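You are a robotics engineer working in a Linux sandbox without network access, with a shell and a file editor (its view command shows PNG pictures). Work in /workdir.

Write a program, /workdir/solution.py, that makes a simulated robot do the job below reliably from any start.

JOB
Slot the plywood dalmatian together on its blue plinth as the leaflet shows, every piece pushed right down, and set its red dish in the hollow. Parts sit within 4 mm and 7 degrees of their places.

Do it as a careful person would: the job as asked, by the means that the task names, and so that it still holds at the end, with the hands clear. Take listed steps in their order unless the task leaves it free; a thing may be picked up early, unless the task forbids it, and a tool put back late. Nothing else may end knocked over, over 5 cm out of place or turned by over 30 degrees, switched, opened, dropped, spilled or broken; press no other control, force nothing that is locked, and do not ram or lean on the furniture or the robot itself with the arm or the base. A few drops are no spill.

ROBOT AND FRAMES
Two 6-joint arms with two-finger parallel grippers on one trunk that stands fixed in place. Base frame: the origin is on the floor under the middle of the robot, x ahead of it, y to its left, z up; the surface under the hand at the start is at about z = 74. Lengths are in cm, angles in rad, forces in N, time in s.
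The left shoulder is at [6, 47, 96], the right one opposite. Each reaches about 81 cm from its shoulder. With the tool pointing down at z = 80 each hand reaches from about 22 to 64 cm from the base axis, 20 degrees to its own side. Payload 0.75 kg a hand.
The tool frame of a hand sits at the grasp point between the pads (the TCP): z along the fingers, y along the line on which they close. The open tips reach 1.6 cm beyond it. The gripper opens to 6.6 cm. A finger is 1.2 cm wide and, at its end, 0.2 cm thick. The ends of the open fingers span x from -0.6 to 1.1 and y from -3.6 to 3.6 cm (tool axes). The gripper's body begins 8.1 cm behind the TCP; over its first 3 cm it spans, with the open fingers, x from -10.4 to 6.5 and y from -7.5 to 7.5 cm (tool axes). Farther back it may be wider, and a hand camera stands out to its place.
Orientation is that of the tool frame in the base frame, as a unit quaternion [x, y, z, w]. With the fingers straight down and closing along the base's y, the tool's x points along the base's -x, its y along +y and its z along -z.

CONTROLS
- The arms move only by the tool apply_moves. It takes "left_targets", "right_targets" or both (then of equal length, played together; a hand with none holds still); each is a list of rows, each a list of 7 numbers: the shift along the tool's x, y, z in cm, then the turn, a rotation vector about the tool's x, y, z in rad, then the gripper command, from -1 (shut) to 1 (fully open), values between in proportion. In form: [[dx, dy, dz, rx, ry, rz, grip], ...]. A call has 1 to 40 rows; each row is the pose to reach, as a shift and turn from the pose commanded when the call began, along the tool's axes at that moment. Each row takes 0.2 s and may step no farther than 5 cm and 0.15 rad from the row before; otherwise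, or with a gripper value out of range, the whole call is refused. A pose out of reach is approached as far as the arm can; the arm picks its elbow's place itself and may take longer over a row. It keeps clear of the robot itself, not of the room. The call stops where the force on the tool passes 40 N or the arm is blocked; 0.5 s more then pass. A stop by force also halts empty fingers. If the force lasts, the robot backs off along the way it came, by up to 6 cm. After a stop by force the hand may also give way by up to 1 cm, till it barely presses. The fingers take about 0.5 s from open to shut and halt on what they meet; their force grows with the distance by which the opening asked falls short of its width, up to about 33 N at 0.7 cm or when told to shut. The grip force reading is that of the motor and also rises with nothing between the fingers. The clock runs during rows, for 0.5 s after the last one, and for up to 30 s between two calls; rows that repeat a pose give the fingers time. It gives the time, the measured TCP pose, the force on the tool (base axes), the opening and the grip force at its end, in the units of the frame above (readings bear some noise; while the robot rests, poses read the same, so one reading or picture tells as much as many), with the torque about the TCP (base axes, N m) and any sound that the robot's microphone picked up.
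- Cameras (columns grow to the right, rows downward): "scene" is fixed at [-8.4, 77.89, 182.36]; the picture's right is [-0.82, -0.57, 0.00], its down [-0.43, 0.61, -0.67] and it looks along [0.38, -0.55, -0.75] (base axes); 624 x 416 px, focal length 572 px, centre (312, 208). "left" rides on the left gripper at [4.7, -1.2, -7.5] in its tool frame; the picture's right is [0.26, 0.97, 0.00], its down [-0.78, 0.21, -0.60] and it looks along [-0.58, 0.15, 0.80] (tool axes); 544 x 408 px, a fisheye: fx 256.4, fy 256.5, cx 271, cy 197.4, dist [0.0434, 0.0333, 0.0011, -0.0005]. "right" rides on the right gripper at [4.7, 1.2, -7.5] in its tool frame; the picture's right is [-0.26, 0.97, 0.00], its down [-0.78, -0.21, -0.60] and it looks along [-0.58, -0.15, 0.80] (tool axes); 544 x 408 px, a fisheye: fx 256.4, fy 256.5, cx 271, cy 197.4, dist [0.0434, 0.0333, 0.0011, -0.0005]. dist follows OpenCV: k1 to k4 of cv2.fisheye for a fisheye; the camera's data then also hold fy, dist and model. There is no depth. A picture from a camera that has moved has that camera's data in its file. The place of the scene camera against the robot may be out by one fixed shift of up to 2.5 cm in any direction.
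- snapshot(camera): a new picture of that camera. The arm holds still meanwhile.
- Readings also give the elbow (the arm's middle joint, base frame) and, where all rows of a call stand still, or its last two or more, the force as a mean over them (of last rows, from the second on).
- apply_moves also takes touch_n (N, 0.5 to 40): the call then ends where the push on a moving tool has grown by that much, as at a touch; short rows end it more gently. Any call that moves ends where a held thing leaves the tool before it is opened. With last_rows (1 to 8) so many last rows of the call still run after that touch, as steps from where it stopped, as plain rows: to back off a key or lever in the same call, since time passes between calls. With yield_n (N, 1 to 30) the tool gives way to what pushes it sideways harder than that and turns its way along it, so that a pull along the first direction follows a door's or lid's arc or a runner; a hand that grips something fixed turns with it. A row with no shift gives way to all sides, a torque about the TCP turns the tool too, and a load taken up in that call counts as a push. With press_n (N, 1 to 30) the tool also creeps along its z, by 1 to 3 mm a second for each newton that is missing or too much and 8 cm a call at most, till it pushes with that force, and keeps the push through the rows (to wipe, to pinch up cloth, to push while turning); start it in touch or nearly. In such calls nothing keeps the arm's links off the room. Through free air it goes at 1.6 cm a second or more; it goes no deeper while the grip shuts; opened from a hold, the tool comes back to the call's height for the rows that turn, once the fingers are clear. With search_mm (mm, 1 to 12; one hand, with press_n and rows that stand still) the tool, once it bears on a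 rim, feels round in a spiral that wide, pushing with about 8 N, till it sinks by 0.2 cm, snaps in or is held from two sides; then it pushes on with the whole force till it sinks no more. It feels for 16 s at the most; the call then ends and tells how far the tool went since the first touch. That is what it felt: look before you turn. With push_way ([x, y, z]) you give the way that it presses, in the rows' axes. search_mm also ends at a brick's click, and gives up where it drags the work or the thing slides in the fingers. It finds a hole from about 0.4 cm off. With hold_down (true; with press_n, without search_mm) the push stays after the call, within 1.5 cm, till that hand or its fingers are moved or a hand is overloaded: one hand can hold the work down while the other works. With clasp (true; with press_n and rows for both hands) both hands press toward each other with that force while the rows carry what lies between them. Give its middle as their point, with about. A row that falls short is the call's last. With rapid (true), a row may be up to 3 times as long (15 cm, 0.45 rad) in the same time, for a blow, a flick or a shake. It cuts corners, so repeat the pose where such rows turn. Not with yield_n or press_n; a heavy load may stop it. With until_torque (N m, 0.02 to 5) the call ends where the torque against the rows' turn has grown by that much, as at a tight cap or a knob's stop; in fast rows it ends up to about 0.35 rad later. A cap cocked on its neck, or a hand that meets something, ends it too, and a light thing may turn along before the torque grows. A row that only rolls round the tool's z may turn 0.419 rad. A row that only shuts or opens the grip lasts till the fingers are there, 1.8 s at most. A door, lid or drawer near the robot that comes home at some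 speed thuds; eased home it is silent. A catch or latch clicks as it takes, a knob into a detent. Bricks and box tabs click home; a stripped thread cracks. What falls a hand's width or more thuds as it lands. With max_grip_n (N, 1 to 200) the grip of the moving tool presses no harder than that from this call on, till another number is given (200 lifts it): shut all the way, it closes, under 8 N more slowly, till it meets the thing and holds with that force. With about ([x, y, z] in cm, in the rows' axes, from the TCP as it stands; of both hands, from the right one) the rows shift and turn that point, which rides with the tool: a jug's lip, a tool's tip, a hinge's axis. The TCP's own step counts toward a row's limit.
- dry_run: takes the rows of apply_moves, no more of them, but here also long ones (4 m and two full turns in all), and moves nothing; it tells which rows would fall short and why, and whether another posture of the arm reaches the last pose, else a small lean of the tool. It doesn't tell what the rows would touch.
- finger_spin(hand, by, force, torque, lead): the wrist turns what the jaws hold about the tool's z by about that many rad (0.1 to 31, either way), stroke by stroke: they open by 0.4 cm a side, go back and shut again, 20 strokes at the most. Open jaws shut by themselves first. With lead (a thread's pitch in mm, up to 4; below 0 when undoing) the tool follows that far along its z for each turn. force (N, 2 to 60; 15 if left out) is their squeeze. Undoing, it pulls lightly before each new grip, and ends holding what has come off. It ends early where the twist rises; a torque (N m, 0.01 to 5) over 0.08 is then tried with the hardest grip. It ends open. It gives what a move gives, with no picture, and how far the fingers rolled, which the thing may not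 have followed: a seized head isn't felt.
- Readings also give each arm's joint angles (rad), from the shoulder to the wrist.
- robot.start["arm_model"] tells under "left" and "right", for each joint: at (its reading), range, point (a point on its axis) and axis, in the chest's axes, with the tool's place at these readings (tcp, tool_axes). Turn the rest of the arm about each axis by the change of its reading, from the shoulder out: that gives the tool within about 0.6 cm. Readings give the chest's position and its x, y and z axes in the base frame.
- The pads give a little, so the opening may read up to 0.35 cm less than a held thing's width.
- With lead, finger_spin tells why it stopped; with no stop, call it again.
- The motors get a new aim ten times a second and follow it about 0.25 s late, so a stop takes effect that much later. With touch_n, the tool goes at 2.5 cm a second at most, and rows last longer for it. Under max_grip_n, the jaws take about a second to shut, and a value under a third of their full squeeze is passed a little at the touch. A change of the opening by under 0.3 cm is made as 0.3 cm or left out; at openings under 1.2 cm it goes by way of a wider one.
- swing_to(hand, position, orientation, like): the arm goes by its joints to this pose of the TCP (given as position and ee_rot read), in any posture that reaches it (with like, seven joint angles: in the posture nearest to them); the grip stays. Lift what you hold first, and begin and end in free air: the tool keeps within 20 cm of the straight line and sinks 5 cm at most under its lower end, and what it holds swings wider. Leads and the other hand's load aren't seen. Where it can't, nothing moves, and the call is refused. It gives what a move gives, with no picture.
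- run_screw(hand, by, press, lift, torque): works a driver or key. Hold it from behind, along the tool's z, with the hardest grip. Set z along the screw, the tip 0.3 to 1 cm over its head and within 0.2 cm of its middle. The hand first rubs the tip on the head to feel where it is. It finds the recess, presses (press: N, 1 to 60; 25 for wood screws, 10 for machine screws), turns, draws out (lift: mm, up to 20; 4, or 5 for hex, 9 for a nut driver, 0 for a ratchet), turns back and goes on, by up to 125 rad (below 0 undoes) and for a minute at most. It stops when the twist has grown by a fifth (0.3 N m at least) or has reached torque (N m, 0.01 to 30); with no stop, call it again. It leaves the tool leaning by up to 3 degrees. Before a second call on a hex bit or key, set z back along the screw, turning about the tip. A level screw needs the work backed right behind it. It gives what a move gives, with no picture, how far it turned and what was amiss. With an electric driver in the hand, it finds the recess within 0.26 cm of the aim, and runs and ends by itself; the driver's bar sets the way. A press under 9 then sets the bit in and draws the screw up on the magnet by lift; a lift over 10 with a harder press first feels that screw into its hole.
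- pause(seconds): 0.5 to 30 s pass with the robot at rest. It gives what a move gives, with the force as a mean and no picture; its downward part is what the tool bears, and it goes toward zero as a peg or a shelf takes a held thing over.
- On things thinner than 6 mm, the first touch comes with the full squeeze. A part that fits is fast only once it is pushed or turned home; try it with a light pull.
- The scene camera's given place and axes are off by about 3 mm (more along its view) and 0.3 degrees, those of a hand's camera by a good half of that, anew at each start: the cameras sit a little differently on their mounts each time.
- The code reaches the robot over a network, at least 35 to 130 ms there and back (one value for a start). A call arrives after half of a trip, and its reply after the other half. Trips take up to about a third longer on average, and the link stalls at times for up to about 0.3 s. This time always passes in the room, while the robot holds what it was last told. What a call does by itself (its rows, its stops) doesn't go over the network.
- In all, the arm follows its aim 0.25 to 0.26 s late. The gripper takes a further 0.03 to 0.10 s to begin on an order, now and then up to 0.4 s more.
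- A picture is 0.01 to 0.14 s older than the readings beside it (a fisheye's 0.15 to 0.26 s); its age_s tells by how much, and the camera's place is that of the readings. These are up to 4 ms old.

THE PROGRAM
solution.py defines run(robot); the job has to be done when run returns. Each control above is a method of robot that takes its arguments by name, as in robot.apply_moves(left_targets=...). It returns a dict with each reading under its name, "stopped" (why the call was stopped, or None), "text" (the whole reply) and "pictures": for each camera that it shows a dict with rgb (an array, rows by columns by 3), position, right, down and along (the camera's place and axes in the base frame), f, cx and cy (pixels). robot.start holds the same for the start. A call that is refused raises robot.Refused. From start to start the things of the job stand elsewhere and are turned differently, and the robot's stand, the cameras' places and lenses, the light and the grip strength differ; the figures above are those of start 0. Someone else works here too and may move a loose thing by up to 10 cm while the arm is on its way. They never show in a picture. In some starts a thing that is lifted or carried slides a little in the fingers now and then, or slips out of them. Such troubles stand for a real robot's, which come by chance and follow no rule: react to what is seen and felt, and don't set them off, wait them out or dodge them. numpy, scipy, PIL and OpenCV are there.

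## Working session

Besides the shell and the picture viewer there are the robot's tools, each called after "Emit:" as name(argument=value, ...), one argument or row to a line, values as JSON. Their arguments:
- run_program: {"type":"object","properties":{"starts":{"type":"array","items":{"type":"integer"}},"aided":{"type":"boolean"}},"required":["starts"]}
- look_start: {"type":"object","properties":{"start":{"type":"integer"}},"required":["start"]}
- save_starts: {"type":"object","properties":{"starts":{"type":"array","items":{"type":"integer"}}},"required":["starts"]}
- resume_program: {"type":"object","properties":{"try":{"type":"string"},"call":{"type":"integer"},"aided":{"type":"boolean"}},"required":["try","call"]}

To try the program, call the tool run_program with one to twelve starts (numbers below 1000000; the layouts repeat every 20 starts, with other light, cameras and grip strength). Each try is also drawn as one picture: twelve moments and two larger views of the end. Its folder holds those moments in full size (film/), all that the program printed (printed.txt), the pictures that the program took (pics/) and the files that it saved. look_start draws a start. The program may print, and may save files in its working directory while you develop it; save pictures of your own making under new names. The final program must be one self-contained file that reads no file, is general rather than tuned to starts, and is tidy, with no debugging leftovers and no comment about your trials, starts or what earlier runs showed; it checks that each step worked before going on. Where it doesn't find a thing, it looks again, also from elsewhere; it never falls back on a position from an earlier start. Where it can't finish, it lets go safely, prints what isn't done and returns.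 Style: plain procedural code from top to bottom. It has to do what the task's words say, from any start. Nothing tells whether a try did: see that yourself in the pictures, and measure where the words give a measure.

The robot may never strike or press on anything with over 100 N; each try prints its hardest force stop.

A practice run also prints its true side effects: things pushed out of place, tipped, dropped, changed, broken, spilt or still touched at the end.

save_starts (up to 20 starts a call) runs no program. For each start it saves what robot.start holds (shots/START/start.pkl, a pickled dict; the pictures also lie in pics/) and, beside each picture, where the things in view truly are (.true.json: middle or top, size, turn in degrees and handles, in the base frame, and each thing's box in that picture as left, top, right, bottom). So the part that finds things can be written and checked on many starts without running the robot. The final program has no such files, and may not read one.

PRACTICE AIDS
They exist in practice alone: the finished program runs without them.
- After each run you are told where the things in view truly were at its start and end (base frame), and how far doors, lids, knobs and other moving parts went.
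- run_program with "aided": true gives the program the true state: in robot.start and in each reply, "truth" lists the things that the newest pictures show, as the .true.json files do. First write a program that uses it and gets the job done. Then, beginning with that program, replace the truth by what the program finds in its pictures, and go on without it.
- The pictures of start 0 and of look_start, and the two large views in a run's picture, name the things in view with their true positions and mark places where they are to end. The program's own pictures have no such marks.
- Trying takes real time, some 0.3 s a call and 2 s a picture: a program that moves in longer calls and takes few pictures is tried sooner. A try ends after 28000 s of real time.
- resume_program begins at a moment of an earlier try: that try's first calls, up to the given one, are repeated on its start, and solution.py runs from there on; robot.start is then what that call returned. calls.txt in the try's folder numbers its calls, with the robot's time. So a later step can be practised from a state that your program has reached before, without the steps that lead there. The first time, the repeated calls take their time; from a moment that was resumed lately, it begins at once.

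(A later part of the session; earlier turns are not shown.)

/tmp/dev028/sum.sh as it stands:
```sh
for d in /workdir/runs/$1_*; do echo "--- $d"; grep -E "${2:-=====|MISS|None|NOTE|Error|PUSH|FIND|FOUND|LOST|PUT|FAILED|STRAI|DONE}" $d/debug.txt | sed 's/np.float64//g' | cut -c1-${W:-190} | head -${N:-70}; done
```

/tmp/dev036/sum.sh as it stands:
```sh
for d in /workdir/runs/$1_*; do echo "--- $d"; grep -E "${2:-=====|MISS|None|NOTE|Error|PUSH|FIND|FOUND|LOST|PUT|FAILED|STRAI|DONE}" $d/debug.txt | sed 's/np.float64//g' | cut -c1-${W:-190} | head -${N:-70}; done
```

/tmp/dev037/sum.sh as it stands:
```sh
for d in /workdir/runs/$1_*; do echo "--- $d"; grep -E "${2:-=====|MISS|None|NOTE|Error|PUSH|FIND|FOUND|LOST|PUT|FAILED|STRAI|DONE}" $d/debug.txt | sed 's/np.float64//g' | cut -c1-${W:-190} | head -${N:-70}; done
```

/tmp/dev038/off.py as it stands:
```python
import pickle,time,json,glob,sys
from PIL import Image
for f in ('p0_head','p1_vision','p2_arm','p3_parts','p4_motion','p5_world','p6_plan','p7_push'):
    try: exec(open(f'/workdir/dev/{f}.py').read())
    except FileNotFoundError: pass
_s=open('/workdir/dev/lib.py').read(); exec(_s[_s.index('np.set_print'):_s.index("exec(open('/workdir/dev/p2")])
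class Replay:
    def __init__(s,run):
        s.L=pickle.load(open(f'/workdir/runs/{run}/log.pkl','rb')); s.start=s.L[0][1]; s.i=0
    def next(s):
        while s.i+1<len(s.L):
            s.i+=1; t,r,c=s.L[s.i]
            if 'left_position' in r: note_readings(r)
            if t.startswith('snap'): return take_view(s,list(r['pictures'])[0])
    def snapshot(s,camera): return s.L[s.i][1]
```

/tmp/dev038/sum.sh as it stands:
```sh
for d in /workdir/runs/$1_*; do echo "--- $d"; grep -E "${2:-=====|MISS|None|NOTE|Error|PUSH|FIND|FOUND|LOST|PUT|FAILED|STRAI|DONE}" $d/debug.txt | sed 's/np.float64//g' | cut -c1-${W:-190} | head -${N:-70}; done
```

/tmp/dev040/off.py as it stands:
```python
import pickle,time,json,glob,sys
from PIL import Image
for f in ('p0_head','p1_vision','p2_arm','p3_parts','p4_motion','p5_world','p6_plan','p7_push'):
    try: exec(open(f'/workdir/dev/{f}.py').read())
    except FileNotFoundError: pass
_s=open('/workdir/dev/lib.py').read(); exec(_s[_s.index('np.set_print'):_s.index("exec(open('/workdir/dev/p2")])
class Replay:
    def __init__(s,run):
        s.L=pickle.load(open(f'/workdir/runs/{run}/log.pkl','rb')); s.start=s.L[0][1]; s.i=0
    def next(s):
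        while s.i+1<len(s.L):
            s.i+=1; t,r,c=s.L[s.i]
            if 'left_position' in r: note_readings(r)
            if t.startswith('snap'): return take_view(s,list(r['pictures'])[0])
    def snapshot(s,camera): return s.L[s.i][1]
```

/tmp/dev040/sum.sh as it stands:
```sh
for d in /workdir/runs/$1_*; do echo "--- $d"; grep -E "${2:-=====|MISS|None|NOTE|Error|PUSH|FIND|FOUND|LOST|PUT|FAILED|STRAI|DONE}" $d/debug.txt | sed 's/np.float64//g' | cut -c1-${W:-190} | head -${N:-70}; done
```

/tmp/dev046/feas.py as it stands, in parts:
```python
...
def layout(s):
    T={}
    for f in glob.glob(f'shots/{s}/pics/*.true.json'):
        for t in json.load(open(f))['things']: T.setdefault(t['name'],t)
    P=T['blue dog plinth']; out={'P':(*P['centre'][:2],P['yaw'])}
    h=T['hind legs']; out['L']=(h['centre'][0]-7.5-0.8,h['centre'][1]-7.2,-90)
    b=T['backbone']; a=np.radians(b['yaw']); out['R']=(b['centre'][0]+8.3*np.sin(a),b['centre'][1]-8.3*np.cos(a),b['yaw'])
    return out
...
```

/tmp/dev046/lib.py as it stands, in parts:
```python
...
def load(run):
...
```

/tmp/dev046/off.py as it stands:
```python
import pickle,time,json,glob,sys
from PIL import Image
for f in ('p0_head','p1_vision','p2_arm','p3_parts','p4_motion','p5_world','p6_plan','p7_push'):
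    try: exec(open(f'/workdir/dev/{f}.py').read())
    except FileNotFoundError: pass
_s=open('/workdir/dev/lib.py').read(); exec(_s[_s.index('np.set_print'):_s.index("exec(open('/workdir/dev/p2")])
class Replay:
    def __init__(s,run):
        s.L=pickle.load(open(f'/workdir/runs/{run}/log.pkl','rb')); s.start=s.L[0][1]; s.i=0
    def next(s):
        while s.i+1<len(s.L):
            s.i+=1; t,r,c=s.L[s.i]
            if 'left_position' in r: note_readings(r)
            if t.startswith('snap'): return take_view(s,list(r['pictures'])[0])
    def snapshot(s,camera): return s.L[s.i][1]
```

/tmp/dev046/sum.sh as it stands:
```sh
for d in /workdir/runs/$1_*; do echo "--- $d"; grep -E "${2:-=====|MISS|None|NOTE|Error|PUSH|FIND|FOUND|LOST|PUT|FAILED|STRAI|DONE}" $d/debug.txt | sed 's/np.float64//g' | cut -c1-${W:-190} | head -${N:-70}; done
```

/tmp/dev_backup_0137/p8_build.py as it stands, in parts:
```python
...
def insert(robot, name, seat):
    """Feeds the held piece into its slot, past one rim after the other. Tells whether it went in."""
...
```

View /workdir/runs/047_start182/film.png

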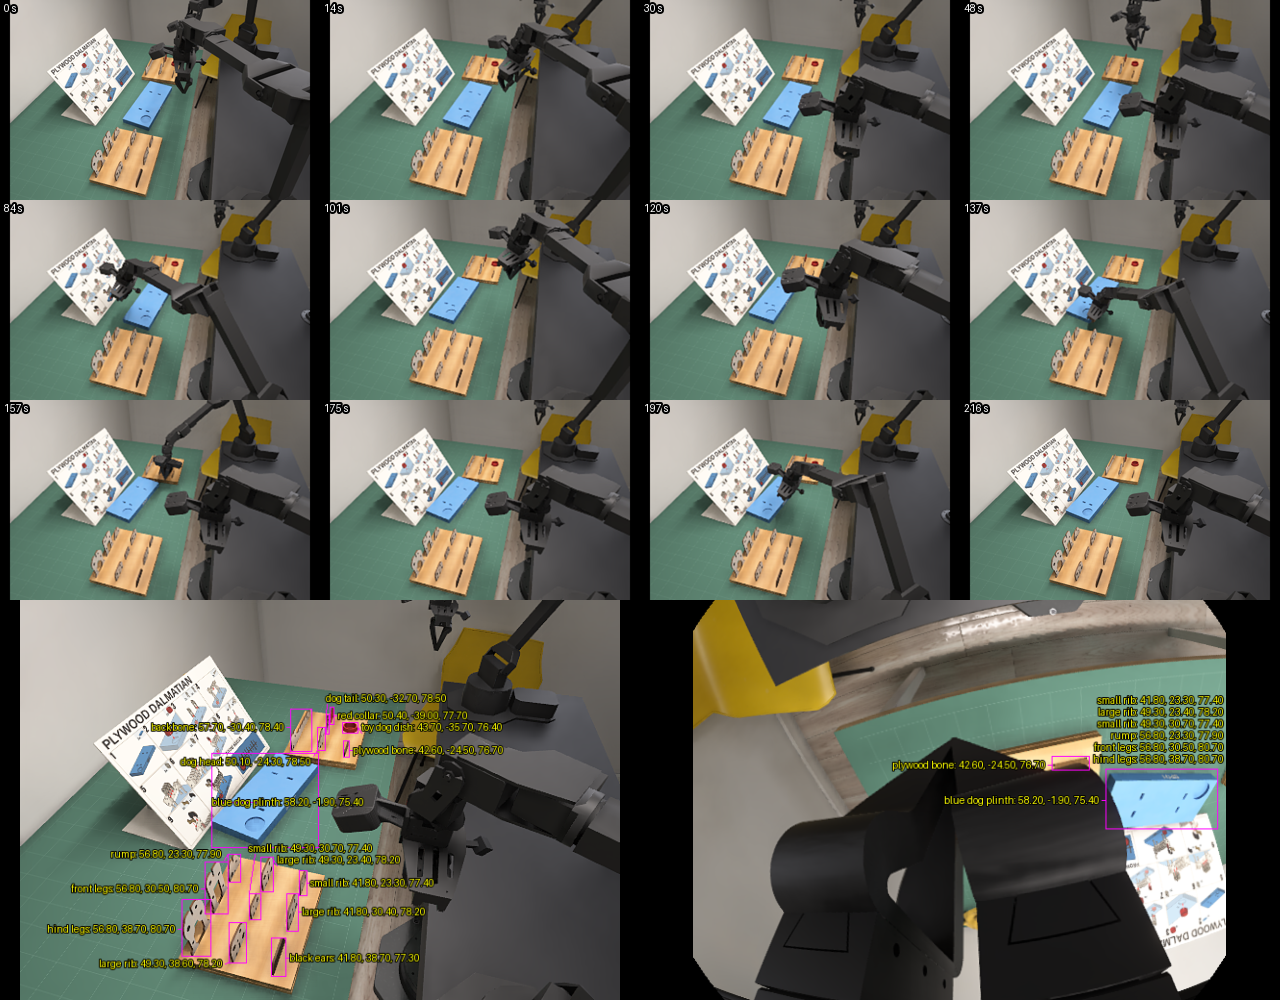

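```bash
cd /workdir; ls runs/047_start182; du -sh runs; df -h /workdir | tail -1; sed -n 18,30p runs/047_start182/calls.txt | cut -c1-200; cat > /tmp/mv.py <<'EOF'
exec(open('/workdir/dev/off.py').read())
L=pickle.load(open('/workdir/runs/047_start182/log.pkl','rb'))
for i in range(16,27):
    t,r,c=L[i]
    print(i,t,r.get('clock'),r.get('left_position'),r.get('left_gripper_width'),[x['centre'] for x in r.get('truth',[]) if 'plinth' in x['name']])
EOF
python3 /tmp/mv.py; cat > /tmp/mv2.py <<'EOF'
import glob,re,numpy as np,sys
sys.path.insert(0,'/workdir/dev')
from feas import layout
n=0
for f in sorted(glob.glob('runs/0[2-9]*/debug.txt')):
    t=open(f).read(); s=int(re.search(r'start(\d+)',f).group(1))
    m=re.search(r'survey \[\[(.*?)\]\n \[(.*?)\]\n \[(.*?)\]\]',t)
    if not m: continue
    n+=1; lay=layout(s%20); e=[np.linalg.norm(np.array(m.group(k+1).split(),float)[:2]-lay[b][:2]) for k,b in enumerate('PLR')]
    finds=re.findall(r'FIND (\w+ ?\w*) \[(.*?)\]\n(?:.*\n)*?FOUND #\d+ \[(.*?)\]',t)
    big=[(a,round(float(np.linalg.norm((np.array(b.split(),float)-np.array(c.split(),float))[:2])),1)) for a,b,c in finds]
    big=[x for x in big if x[1]>2]
    if max(e)>1.8 or big: print(f,np.round(e,1),big)
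print(n)
EOF
python3 /tmp/mv2.py
```

```text
calls.txt
debug.txt
faces.pkl
film
film.png
fits.pkl
log.pkl
pics
printed.txt
solution.py
state_18.pkl
24G	runs
/dev/vda        252G   26G   56G  32% /
18 48.2 s snapshot
19 74.4 s apply_moves
20 83.5 s apply_moves
21 85.1 s apply_moves
22 85.1 s snapshot
23 87.4 s apply_moves
24 88.5 s apply_moves
25 91.1 s apply_moves
26 92.3 s apply_moves
27 92.3 s snapshot
28 101.4 s apply_moves
29 102.2 s apply_moves
30 103.3 s apply_moves
16 snap  None None None [[49.5, 0.3, 75.4]]
17 apply_moves 48.2 [23.41, 38.62, 104.18] 6.6 [[49.5, 0.3, 75.4]]
18 snap  None None None [[49.5, 0.3, 75.4]]
19 apply_moves 74.4 [23.37, 38.65, 104.16] 6.6 [[49.5, 0.3, 75.4]]
20 apply_moves 83.5 [58.01, 12.35, 87.59] 0.0 [[49.5, 0.3, 75.4]]
21 apply_moves 85.1 [59.02, 11.41, 79.63] 0.0 [[55.2, -1.1, 75.4]]
22 snap  None None None [[55.2, -1.1, 75.4]]
23 apply_moves 87.4 [61.25, 10.1, 78.95] 0.0 [[57.2, -1.7, 75.4]]
24 apply_moves 88.5 [61.54, 10.44, 78.96] 0.0 [[57.2, -1.7, 75.4]]
25 apply_moves 91.1 [60.78, 11.02, 86.41] 0.0 [[57.2, -1.7, 75.4]]
26 apply_moves 92.3 [61.04, 11.02, 87.24] 0.0 [[57.2, -1.7, 75.4]]
runs/020_start0/debug.txt [0.5 0.9 0.4] [('plinth', 3.6)]
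runs/020_start2/debug.txt [0.3 0.5 0.4] [('plinth', 2.1)]
runs/021_start13/debug.txt [0.5 0.4 0.3] [('plinth', 44.1)]
runs/021_start6/debug.txt [0.2 0.3 0.3] [('plinth', 5.2)]
runs/021_start9/debug.txt [0.2 0.2 0.3] [('right rack', 22.1)]
runs/024_start9/debug.txt [0.2 0.2 0.3] [('plinth', 6.0)]
runs/038_start147/debug.txt [0.5 0.4 0.4] [('plinth', 8.6)]
runs/039_start141/debug.txt [0.4 0.7 0.4] [('plinth', 5.4)]
runs/043_start145/debug.txt [0.3 0.6 0.3] [('plinth', 8.8)]
runs/043_start160/debug.txt [0.4 0.9 0.3] [('plinth', 5.8)]
runs/046_start175/debug.txt [0.1 0.1 0.3] [('plinth', 3.0)]
runs/047_start182/debug.txt [0.5 0.5 0.6] [('plinth', 6.0)]
runs/047_start187/debug.txt [0.4 0.5 0.2] [('plinth', 7.4)]
runs/047_start191/debug.txt [0.5 0.4 0.5] [('plinth', 7.8)]
143
```

```bash
cd /workdir; ls dev runs | head -100; wc -l dev/p*.py; N=14 W=150 sh dev/sum.sh 047 "FACE|MISS|NOT HOME|BESIDE|CANNOT|AMISS|ADRIFT|TIGHT|FELT|STRAIGHTEN|PUT BACK|LOST|FAILED|FIND|dog None|NO GRASP|Error"
```

```text
dev:
base0.py
downs.py
drift.py
ed.py
ev.py
faces.py
feas.py
feas2.py
held.py
jl.py
kin.py
lib.py
mk.sh
mkfinal.py
names.py
off.py
p0_head.py
p1_vision.py
p2_arm.py
p3_parts.py
p4_motion.py
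p5_world.py
p6_plan.py
p7_push.py
p8_build.py
pushes.py
refit.py
refit2.py
replay.py
reshow.py
rows.py
show.py
simpush.py
simpush2.py
slides.py
sum.sh
t1.py
t10.py
t11.py
t2.py
t3.py
t4.py
t5.py
t6.py
t7.py
t8.py
t9.py
tbase.py
tlog.py
twist.py
view.py

runs:
002_start1
003_start0
004_start3
005_start3
006_start23
006_start3
006_start43
006_start63
007_start3
008_start3
009_start11
009_start12
009_start22
009_start7
010_start3
011_start3
012_start3
013_start3
014_start25
014_start3
015_start23
015_start25
016_start11
016_start15
016_start5
017_start5
018_start11
018_start15
018_start5
019_start11
019_start15
019_start5
020_start0
020_start1
020_start12
020_start17
020_start19
020_start2
020_start3
020_start4
020_start6
021_start0
021_start10
021_start12
021_start13
021_start14
    17 dev/p0_head.py
   357 dev/p1_vision.py
    76 dev/p2_arm.py
   183 dev/p3_parts.py
   112 dev/p4_motion.py
   305 dev/p5_world.py
   276 dev/p6_plan.py
   220 dev/p7_push.py
   768 dev/p8_build.py
    17 dev/pushes.py
  2331 total
--- /workdir/runs/047_start175
MISS 1.72
MISS 1.96
MISS 1.99
MISS 1.94
MISS 2.08
FACE backbone #273 [236/263] [-0.38  0.22  0.01 -0.1   0.2  -2.91] [ 0.71  0.02 -0.13 -0.1  -0.55 16.48] 0.20
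FACE large rib a #318 [127/134] [-0.3  -0.26 -0.33 -0.12 -0.11 -1.96] [ 0.84 -0.28 -0.03  0.29 -0.17  9.26] 0.20
STRAIGHTEN large rib c [ 0.03  0.07  0.02 -0.05 -6.75 -0.53] 0.97 False [1.74 5.74 0.  ]
FACE small rib a #439 [86/96] [ 0.02  0.17 -0.43  0.15 -0.18  6.6 ] [-0.07 -0.6   0.02 -0.07 -0.04 -0.53] 0.61
FACE small rib b #474 [63/74] [-0.06  0.2   0.24  0.02 -0.09 -4.74] [-0.02 -0.37 -0.   -0.02 -0.1  -0.24] 0.36
  ADRIFT? #520 [(1174, (0.23)), (1168, (0.23)), (1174, (0.55))] [array([-0.08,  0.2 ,  0.01]), array([0.02, 0.01, 0.04])]
  AMISS dish #632 0.32 46.88
  ADRIFT? #638 [(-8, (0.0)), (-11, (0.0)), (-49, (0.0))] [array([ 0.01,  0.34, -0.05]), array([ 0.03, -0.01, -0.04])]
FIND plinth [ 30.59   2.13 368.03]
--- /workdir/runs/047_start178
MISS 1.96
MISS 1.93
MISS 1.84
MISS 1.93
MISS 1.93
FACE backbone #252 [200/211] [-0.4   0.25  0.02  0.2  -0.03 -0.06] [ 0.1   0.09  0.13  0.39 -0.1   0.16] 0.14
MISS 2.02
MISS 1.95
MISS 1.89
MISS 1.83
MISS 1.95
  AMISS head #647 0.69 [ 0.23  0.39  0.07 -1.91  2.47  9.17]
NOT HOME 0.55
MISS 0.55
--- /workdir/runs/047_start179
FELT 0.77 [-0.16  0.04  0.02]
FACE collar #372 [99/104] [-0.08 -0.07 -0.    0.33  0.13  4.36] [-0.09 -0.55 -0.04  0.15  0.   -0.8 ] 0.57
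MISS 0.95
MISS 1.00
FACE collar #398 [101/106] [ 0.05 -0.07 -0.13  0.23  0.05  2.7 ] [ 0.02 -0.34 -0.   -0.03  0.12  0.12] 0.34
MISS 0.75
FACE ears #587 [69/84] [-0.07  0.19 -0.25  0.01 -0.05 -3.95] [ 0.04 -0.24  0.01 -0.08 -0.1   0.53] 0.25
--- /workdir/runs/047_start180
FACE small rib b #339 [67/73] [ 0.06  0.02 -0.24 -0.02 -0.   -1.58] [-0.05 -0.27  0.02 -0.04  0.04 -0.51] 0.28
MISS 1.06
  AMISS dish #462 0.23 46.36
  AMISS dish #483 0.22 47.40
  ADRIFT? #505 [(570, (0.43)), (562, (0.43)), (575, (0.78))] [array([-0.15, -0.38, -0.08]), array([ 0.14, -0.25,  0.08])]
  AMISS dish #532 0.15 46.40
  AMISS dish #586 0.33 43.60
  AMISS dish #601 0.66 [-0.07  0.09  0.    3.4   4.17  0.01]
STRAIGHTEN dish [-0.07  0.09  0.    3.4   4.17  0.01] 0.77 True False
FAILED dish plinth True
--- /workdir/runs/047_start181
FELT 0.40 [-0.19 -0.09 -0.37]
FACE front legs #138 [165/171] [-0.05  0.32  0.01  0.09 -0.07  0.35] [-0.15 -0.3   0.01  0.15  0.09 -0.87] 0.31
FACE small rib a #323 [67/68] [ 0.15 -0.16  0.28 -0.21 -0.08  3.19] [-0.1  -0.22  0.02 -0.06  0.03 -0.88] 0.25
FACE small rib a #332 [71/72] [ 0.11 -0.    0.31 -0.01  0.04  4.01] [ 0.05 -0.42 -0.    0.06 -0.1   0.47] 0.41
MISS 1.97
FACE rump #431 [85/87] [ 0.13  0.22  0.13 -0.08  0.06  4.33] [-0.02 -0.34  0.08 -0.1  -0.   -0.15] 0.34
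STRAIGHTEN head [ 0.19  0.    0.09  0.61 -0.55 -1.85] 0.72 False [1.51 5.41 0.  ]
STRAIGHTEN head [-0.    0.1   0.15  1.93 -0.34 -0.51] 0.85 False [1.51 5.41 0.  ]
--- /workdir/runs/047_start182
FIND plinth [ 50.68   0.09 260.81]
FIND plinth [ 58.01  -1.24 256.75]
FAILED dish right rack False
--- /workdir/runs/047_start183
FIND plinth [32.59  0.23 34.95]
FELT 0.40 [-0.25  0.03 -0.26]
MISS 1.93
MISS 1.96
MISS 1.75
MISS 2.09
MISS 2.14
FACE backbone #205 [218/223] [-0.02 -0.11 -0.03 -0.13 -0.05 -0.08] [-0.03  0.14 -0.07 -0.56  0.19 -0.53] 0.16
MISS 1.55
MISS 2.09
MISS 1.49
FACE backbone #251 [238/251] [-0.61  0.09 -0.13 -0.3   0.13  1.27] [ 0.39 -0.41  0.05  0.26 -0.57  7.82] 0.74
FACE backbone #260 [234/243] [-0.62 -0.25 -0.03 -0.51 -0.19  0.61] [-0.17 -0.55 -0.   -0.01  0.13 -2.95] 0.44
MISS 3.93
--- /workdir/runs/047_start184
FELT 0.44 [-0.01 -0.03 -0.24]
MISS 3.52
FACE backbone #210 [218/243] [-0.01 -0.26 -0.02 -0.12 -0.35  1.23] [ 0.26  0.44  0.04 -0.01  0.03  8.4 ] 0.26
FACE large rib a #265 [115/119] [ 0.22  0.25  0.11 -0.24  0.33  0.1 ] [-0.2  -0.12  0.02  0.07 -0.11 -1.79] 0.19
FACE large rib b #316 [119/120] [-0.35  0.18  0.03  0.02  0.05 -3.3 ] [-0.11 -0.41 -0.05  0.41 -0.02 -1.09] 0.38
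FACE large rib c #364 [118/120] [ 0.34  0.17 -0.06 -0.13 -0.14  2.16] [ 0.01 -0.37  0.01 -0.13  0.07  0.16] 0.36
FACE small rib a #406 [73/74] [-0.36  0.09 -0.12  0.28 -0.12 -7.77] [-0.12 -0.87 -0.04  0.14  0.08 -1.24] 0.84
MISS 2.02
MISS 1.30
STRAIGHTEN head [ 0.2   0.   -0.02  0.68 -0.67 -2.23] 0.70 False [1.36 5.4  0.  ]
FACE ears #645 [92/97] [ 0.32  0.28 -0.32  0.05 -0.08  3.57] [-0.01 -0.33  0.02 -0.18  0.08  0.06] 0.33
--- /workdir/runs/047_start185
FACE hind legs #111 [161/180] [ 0.05 -0.06 -0.06 -0.03  0.22  1.2 ] [-0.05 -0.47  0.01 -0.17 -0.   -0.25] 0.47
FACE backbone #143 [236/268] [-0.22  0.05  0.09  0.07  0.13 -0.26] [ 0.02 -1.2  -0.28  0.25 -0.13  0.04] 1.20
FACE small rib b #328 [77/81] [-0.03 -0.75 -0.04 -0.13  0.05  5.86] [ 0.07 -0.45  0.02 -0.03 -0.04  0.62] 0.43
STRAIGHTEN head [ 0.17  0.    0.02  1.07 -0.04 -1.82] 0.63 False [1.21 5.39 0.  ]
--- /workdir/runs/047_start187
FIND plinth [ 44.18   5.01 338.7 ]
FELT 0.65 [-0.35 -0.71 -0.04]
FACE hind legs #133 [151/169] [-0.28  0.05  0.25  0.07 -0.18  0.56] [-0.19 -0.31 -0.01 -0.11 -0.06 -0.93] 0.32
MISS 2.87
FACE rump #407 [89/94] [ 0.14  0.27 -0.24  0.04  0.05 -3.84] [-0.09 -0.43 -0.02 -0.01 -0.3  -0.93] 0.42
--- /workdir/runs/047_start191
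FIND plinth [ 37.04   7.88 207.63]
FIND plinth [ 34.24   2.82 180.6 ]
MISS 1.31
MISS 1.88
FACE small rib b #412 [74/80] [ 0.1  -0.05 -0.15  0.06 -0.06 -1.06] [-0.11 -0.19 -0.01  0.14 -0.07 -1.15] 0.22
MISS 1.34
MISS 1.34
MISS 1.30
STRAIGHTEN head [ 0.06  0.09  0.07 -0.12  1.87 -0.96] 0.72 False [3.34 6.05 0.  ]
  AMISS dish #637 0.28 82.20
STRAIGHTEN head [-0.02  0.06  0.26  1.82  2.63 -0.52] 1.66 False [3.34 6.05 0.  ]
--- /workdir/runs/047_start192
```

```bash
cd /workdir/dev; cat p7_push.py
```

```text
# ---------------------------------------------------------------- sliding the plinth within reach of both arms

PLACE_LOW, PLACE_STEP, PLACE_COUNT = np.array([14, -20, 0]), np.array([1, 1, np.pi / 36]), (54, 52, 72)
SPACE_LOW, SPACE_COUNT = np.array([-15, -55, TABLE_Z]), (120, 125, 30)
HEADINGS = 24
OVERHANG = 4.2
LEAST_LEEWAY = -2.0
PUSH_HEIGHT = 1.5
STAND_OFF = 1.0
NOWHERE = (150, 0, 0)
RACK_BLOCKS = np.concatenate([BLOCK[rack] for rack in RACKS])

# Where the shut fingertips may push on the plinth's sides: u, v and the outward bearing.
CONTACTS = ([(u, 6.5 * s, 90 * s) for u in (-13.3, -10, -7, -4.5, -2, 0, 2, 4.5, 7, 10, 13.3) for s in (1, -1)]
            + [(15 * s, v, 90 - 90 * s) for v in (-5.2, -2.6, 0, 2.6, 5.2) for s in (1, -1)])


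def stance_for(out, along, roll=0):
    """The shut tool against a side that faces +x, its wrist leaning outward and along the side by these slopes."""
    T = leaning((0, 0, 0), bearing_of((out, along)), np.degrees(np.arctan(np.hypot(out, along))))
    T = T @ pose(rotation=turn('z', roll)) @ pose(-FINGERTIP)
    hull = apply(T, np.r_[FINGER_HULLS[0], FINGER_HULLS[0] * (1, -1, 1)])
    points = np.linspace(hull[:, None], hull[None], 50).reshape(-1, 3)
    return pose((-points[points[:, 2] < 2.8 - PUSH_HEIGHT, 0].min(), 0, 0)) @ T


# In the awkward stances a finger's slanted flank bears on the plinth's top edge and presses the plinth down.
GOOD_STANCES = ([stance_for(*slopes) for slopes in [(0.45, 0), (0.45, 0.5), (0.45, -0.5), (0.25, 0), (0.75, 0),
                                                    (0.4, 0.25), (0.4, -0.25), (0.45, 0.75), (0.45, -0.75)]]
                + [stance_for(out, 0, roll) for out in (0.45, 0.3) for roll in (60, -60, 110, -110)])
STANCES = GOOD_STANCES + [stance_for(out, side * along) for out, along in [
    (-0.01, 0), (0.2, 0.35), (0.25, 0.8), (0, 0.5), (-0.2, 0), (-0.2, 0.4), (-0.4, 0), (-0.4, 0.4)]
    for side in (1, -1)[:1 + (along > 0)]]
PUSHERS = [(hand, stance) for stance in STANCES for hand in HANDS]


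# The stages of the work: the last piece on the plinth in each, and the cost of a push then.
STAGES = {'dish': 8.0, 'tail': 15.0, 'ears': 60.0}


def stage_before(name):
    order = list(STEPS)
    return 'dish' if name == 'dish' else 'tail' if order.index(name) <= order.index('head') else 'ears'


def contact_pose(contact, off=0.0):
    """The frame of a contact on the plinth's side, x outward."""
    u, v, bearing = contact
    return pose((u, v, PUSH_HEIGHT - 1.4), turn('z', bearing)) @ pose((off, 0, 0))


def slide_of(contact, length):
    """How the plinth moves (u, v, yaw) when it is pushed that far at this contact."""
    u, v, bearing = contact
    force = -turn('z', bearing)[:2, 0]
    angle = length * (0.089 if bearing % 180 else 0.07) * np.tanh((u * force[1] - v * force[0]) / 11)
    return np.r_[turn('z', np.degrees(angle / 2))[:2, :2] @ force * length * np.sinc(angle / 2 / np.pi), angle]


def shifted(places, move):
    c, s = np.cos(places[..., 2]), np.sin(places[..., 2])
    return places + np.stack([c * move[0] - s * move[1], s * move[0] + c * move[1], 0 * c + move[2]], -1)


def leeway(places):
    """How far the plinth at these places is from the racks, the leaflet, the robot and too much overhang."""
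    x, y, yaw = places.T
    (a, b), (p, q) = SHAPES['plinth']['high'][:2], SHAPES['rack']['high'][:2]
    span = a * np.abs(np.cos(yaw)) + b * np.abs(np.sin(yaw))
    least = np.min([WORLD['back'] - x - span, x - WORLD['front'] - np.maximum(span - OVERHANG, 4), x - span - 15.5], 0)
    for rack in RACKS:
        rx, ry, turned = WORLD['x'][BLOCK[rack]]
        c, s = np.abs(np.cos(yaw - turned)), np.abs(np.sin(yaw - turned))
        apart = [np.abs((x - rx) * np.cos(angle) + (y - ry) * np.sin(angle)) - width for angle, width in [
            (yaw, a + p * c + q * s), (yaw + np.pi / 2, b + p * s + q * c),
            (turned, p + a * c + b * s), (turned + np.pi / 2, q + a * s + b * c)]]
        least = np.minimum(least, np.max(apart, 0))
    return least


def pusher_map():
    """For each outward heading and place of the fingertips, a bit for each pusher that can stand there."""
    space = np.stack(np.indices(SPACE_COUNT), -1) + SPACE_LOW
    free = np.ones(SPACE_COUNT, bool)
    cells = np.round(cloud_of([(name, pose_of(name)) for name in things(RACKS)])[:-1] - SPACE_LOW).astype(int)
    free[tuple(np.clip(cells, 0, np.subtract(SPACE_COUNT, 1)).T)] = False
    clear = np.minimum(ndimage.distance_transform_edt(free), off_leaflet(space))
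    nx, ny = SPACE_COUNT[0] - 40, SPACE_COUNT[1] - 40
    tips = space[20:-20, 20:-20, 0] + (0, 0, PUSH_HEIGHT)
    hull = np.concatenate([np.mgrid[[slice(a, b, 1j * (int((b - a) / 3) + 2)) for a, b in zip(*box)]].reshape(3, -1).T
                           for box in HAND_BOXES[:2] + FINGER_BOXES])
    bits = np.zeros((HEADINGS, nx, ny), np.int64)
    for heading in range(HEADINGS):
        for k, stance in enumerate(STANCES):
            T = pose(rotation=turn('z', heading * 360 / HEADINGS)) @ stance
            cells = np.unique(np.round(apply(T, hull) + (20, 20, PUSH_HEIGHT)).astype(int), axis=0)
            roomy = np.min([clear[i:i + nx, j:j + ny, max(z, 0)] for i, j, z in cells], 0) > 1.2
            tools = np.tile(T, (roomy.sum(), 1, 1))
            tools[:, :3, 3] += tips[roomy]
            for hand in HANDS:
                bits[heading][roomy] |= (spare_reach(hand, tools) > 1.2) * (1 << 2 * k + HANDS.index(hand))
    return bits


def pushers_at(places, contact, off):
    bits = PLAN['bits']
    x, y, yaw = shifted(places, np.r_[contact_pose(contact, off)[:2, 3], np.radians(contact[2])]).T
    i, j = (np.clip(np.round(value - low - 20).astype(int), 0, n - 1)
            for value, low, n in zip((x, y), SPACE_LOW, bits.shape[1:]))
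    return bits[np.round(yaw / (2 * np.pi) * HEADINGS).astype(int) % HEADINGS, i, j]


def clear_of_dog(stage):
    """For each contact, a bit for each pusher that comes down to it without touching the dog."""
    built = list(STEPS)[1:list(STEPS).index(stage) + 1]
    dog = shadowed(cloud_of([(name, seated(name)) for name in built])[::2])
    return {contact: sum(3 << 2 * k for k, stance in enumerate(STANCES)
                         if distance(contact_pose(contact) @ stance, HAND_BOXES + FINGER_BOXES, dog) > 1.2)
            for contact in CONTACTS}


CLEAR_OF_DOG = {stage: clear_of_dog(stage) for stage in STAGES}


def strokes_from(places, stage, stride):
    """Every push from these places: the stroke, which places allow it, where it leads, its cost and its pushers.

    A push that leaves the plinth with no leeway is a last resort.
    """
    at_first = leeway(places)
    for contact in CONTACTS:
        pushers = CLEAR_OF_DOG[stage][contact] & pushers_at(places, contact, STAND_OFF)
        k = np.nonzero(pushers)[0]
        pushers, before, cost = pushers[k], at_first[k], np.full(len(k), STAGES[stage])
        for length in np.arange(stride, 12.1, stride):
            after = shifted(places[k], slide_of(contact, length))
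            pushers, spare = pushers & pushers_at(after, contact, 0), leeway(after)
            awkward = pushers % 4 ** len(GOOD_STANCES) == 0
            cost = cost + stride * (0.4 + 0.7 * awkward + 1.7 * np.maximum(0.8 + 0.1 * length - spare, 0) ** 2)
            cost = cost + 250 * np.maximum(np.minimum(before, -0.1) - spare, 0)
            good = (pushers > 0) & (spare > np.minimum(before - 0.1, LEAST_LEEWAY))
            k, pushers, before, cost = k[good], pushers[good], spare[good], cost[good]
            yield (contact, length), k, after[good], cost, pushers


def blend(places):
    """The matrix that interpolates the plan's values to these places. The last value stands for blocked places."""
    at, numbers = (places - PLACE_LOW) / PLACE_STEP, PLAN['numbers']
    low = np.floor(at).astype(int)
    cells = np.array([numbers[np.ravel_multi_index((low + corner).T, PLACE_COUNT, mode=('clip', 'clip', 'wrap'))]
                      for corner in CORNERS]).T
    weights = np.array([np.abs(1 - corner - (at - low)).prod(1) for corner in CORNERS], np.float32).T * (cells >= 0)
    weights += 1e-5
    weights /= weights.sum(1, keepdims=True)
    return sparse.csr_matrix((weights.ravel(), cells.ravel() % (numbers.max() + 2), 8 * np.arange(len(places) + 1)),
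                             (len(places), numbers.max() + 2))


def hardship(name, places):
    plinths, ways = flat_pose('plinth', places), PLAN['ways'][name]
    return 7 * np.min([strain(name, way, plinths, spare_room) for way in ways] + [np.full(len(places), 3e3)], 0)


def plan_pushes(names):
    """For each of these steps and each place of the plinth, the least cost of all pushes and steps from there on."""
    places = np.indices(PLACE_COUNT).reshape(3, -1).T * PLACE_STEP + PLACE_LOW
    free = leeway(places) > LEAST_LEEWAY
    places, numbers = np.r_[places[free], [NOWHERE]], np.where(free, np.cumsum(free) - 1, -1).astype(np.int32)
    PLAN.update(bits=pusher_map(), numbers=numbers, racks=WORLD['x'][RACK_BLOCKS], ways={}, before={}, after={},
                barred=[])
    value, stage = 3 * np.maximum(1 - leeway(places), 0) ** 2, None
    for name in reversed(names):
        if stage_before(name) != stage:
            stage = stage_before(name)
            edges = [(k, blend(after), cost) for _, k, after, cost, _ in strokes_from(places, stage, 1.5) if len(k)]
        PLAN['ways'][name], PLAN['after'][name] = ways_to_place(name)[::17 if name == 'dish' else 1], value
        value = value + hardship(name, places)
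        for _ in range(12):
            previous = value.copy()
            for k, leads, cost in edges:
                value[k] = np.minimum(value[k], cost + leads @ value)
            if (previous - value).max() < 2:
                break
        PLAN['before'][name] = value
    for axis in (1, 2):
        PLAN['bits'] |= np.roll(PLAN['bits'], 1, axis) | np.roll(PLAN['bits'], -1, axis)


def stroke_path(place, stroke, stance):
    """The tool's poses for a push: above its start, at its start, along it, drawn back, and above its end."""
    contact, length = stroke
    steps = round(length + 10 * abs(slide_of(*stroke)[2]))
    plinths = [flat_pose('plinth', shifted(place, slide_of(contact, s))) for s in np.linspace(0, length, steps + 1)]
    first, last = (plinths[k] @ contact_pose(contact, STAND_OFF) @ stance for k in (0, -1))
    return [raised(first, 3.5), first] + [T @ contact_pose(contact) @ stance for T in plinths] + [last, raised(last, 3)]


def next_push(name, last_hand):
    """The hand, stroke and stance of the best push before this step, or None if the plinth is best left alone."""
    places, value = WORLD['x'][None, BLOCK['plinth']], PLAN['before'][name]
    stay = hardship(name, places) + blend(places) @ PLAN['after'][name]
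    options = []
    for stroke, k, after, cost, pushers in strokes_from(places, stage_before(name), 0.75):
        if len(k):
            cost = cost + blend(after) @ value
            options += [(cost[0] + 2 * (hand != last_hand) + 0.1 * number, hand, stroke, stance)
                        for number, (hand, stance) in enumerate(PUSHERS) if pushers[0] >> number & 1 and cost < stay]
    racks = cloud_of([(other, pose_of(other)) for other in things(RACKS)])
    dog = cloud_of([(other, pose_of(other)) for other in pieces_on('plinth')])
    for cost, hand, stroke, stance in sorted(options, key=lambda option: option[0]):
        path = stroke_path(places[0], stroke, stance)
        if ((hand, stroke[0]) not in PLAN['barred'] and spare_reach(hand, np.array(path)).min() > 0.5
                and all(arm_room(hand, T, racks, FINGER_BOXES) > 0.4 for T in path)
                and all(arm_room(hand, T, dog) > 0.7 for T in path[:3])):
            here = blend(places).indices
            value[here] = np.maximum(value[here], cost + 5)
            return hand, stroke, stance
    return None
```

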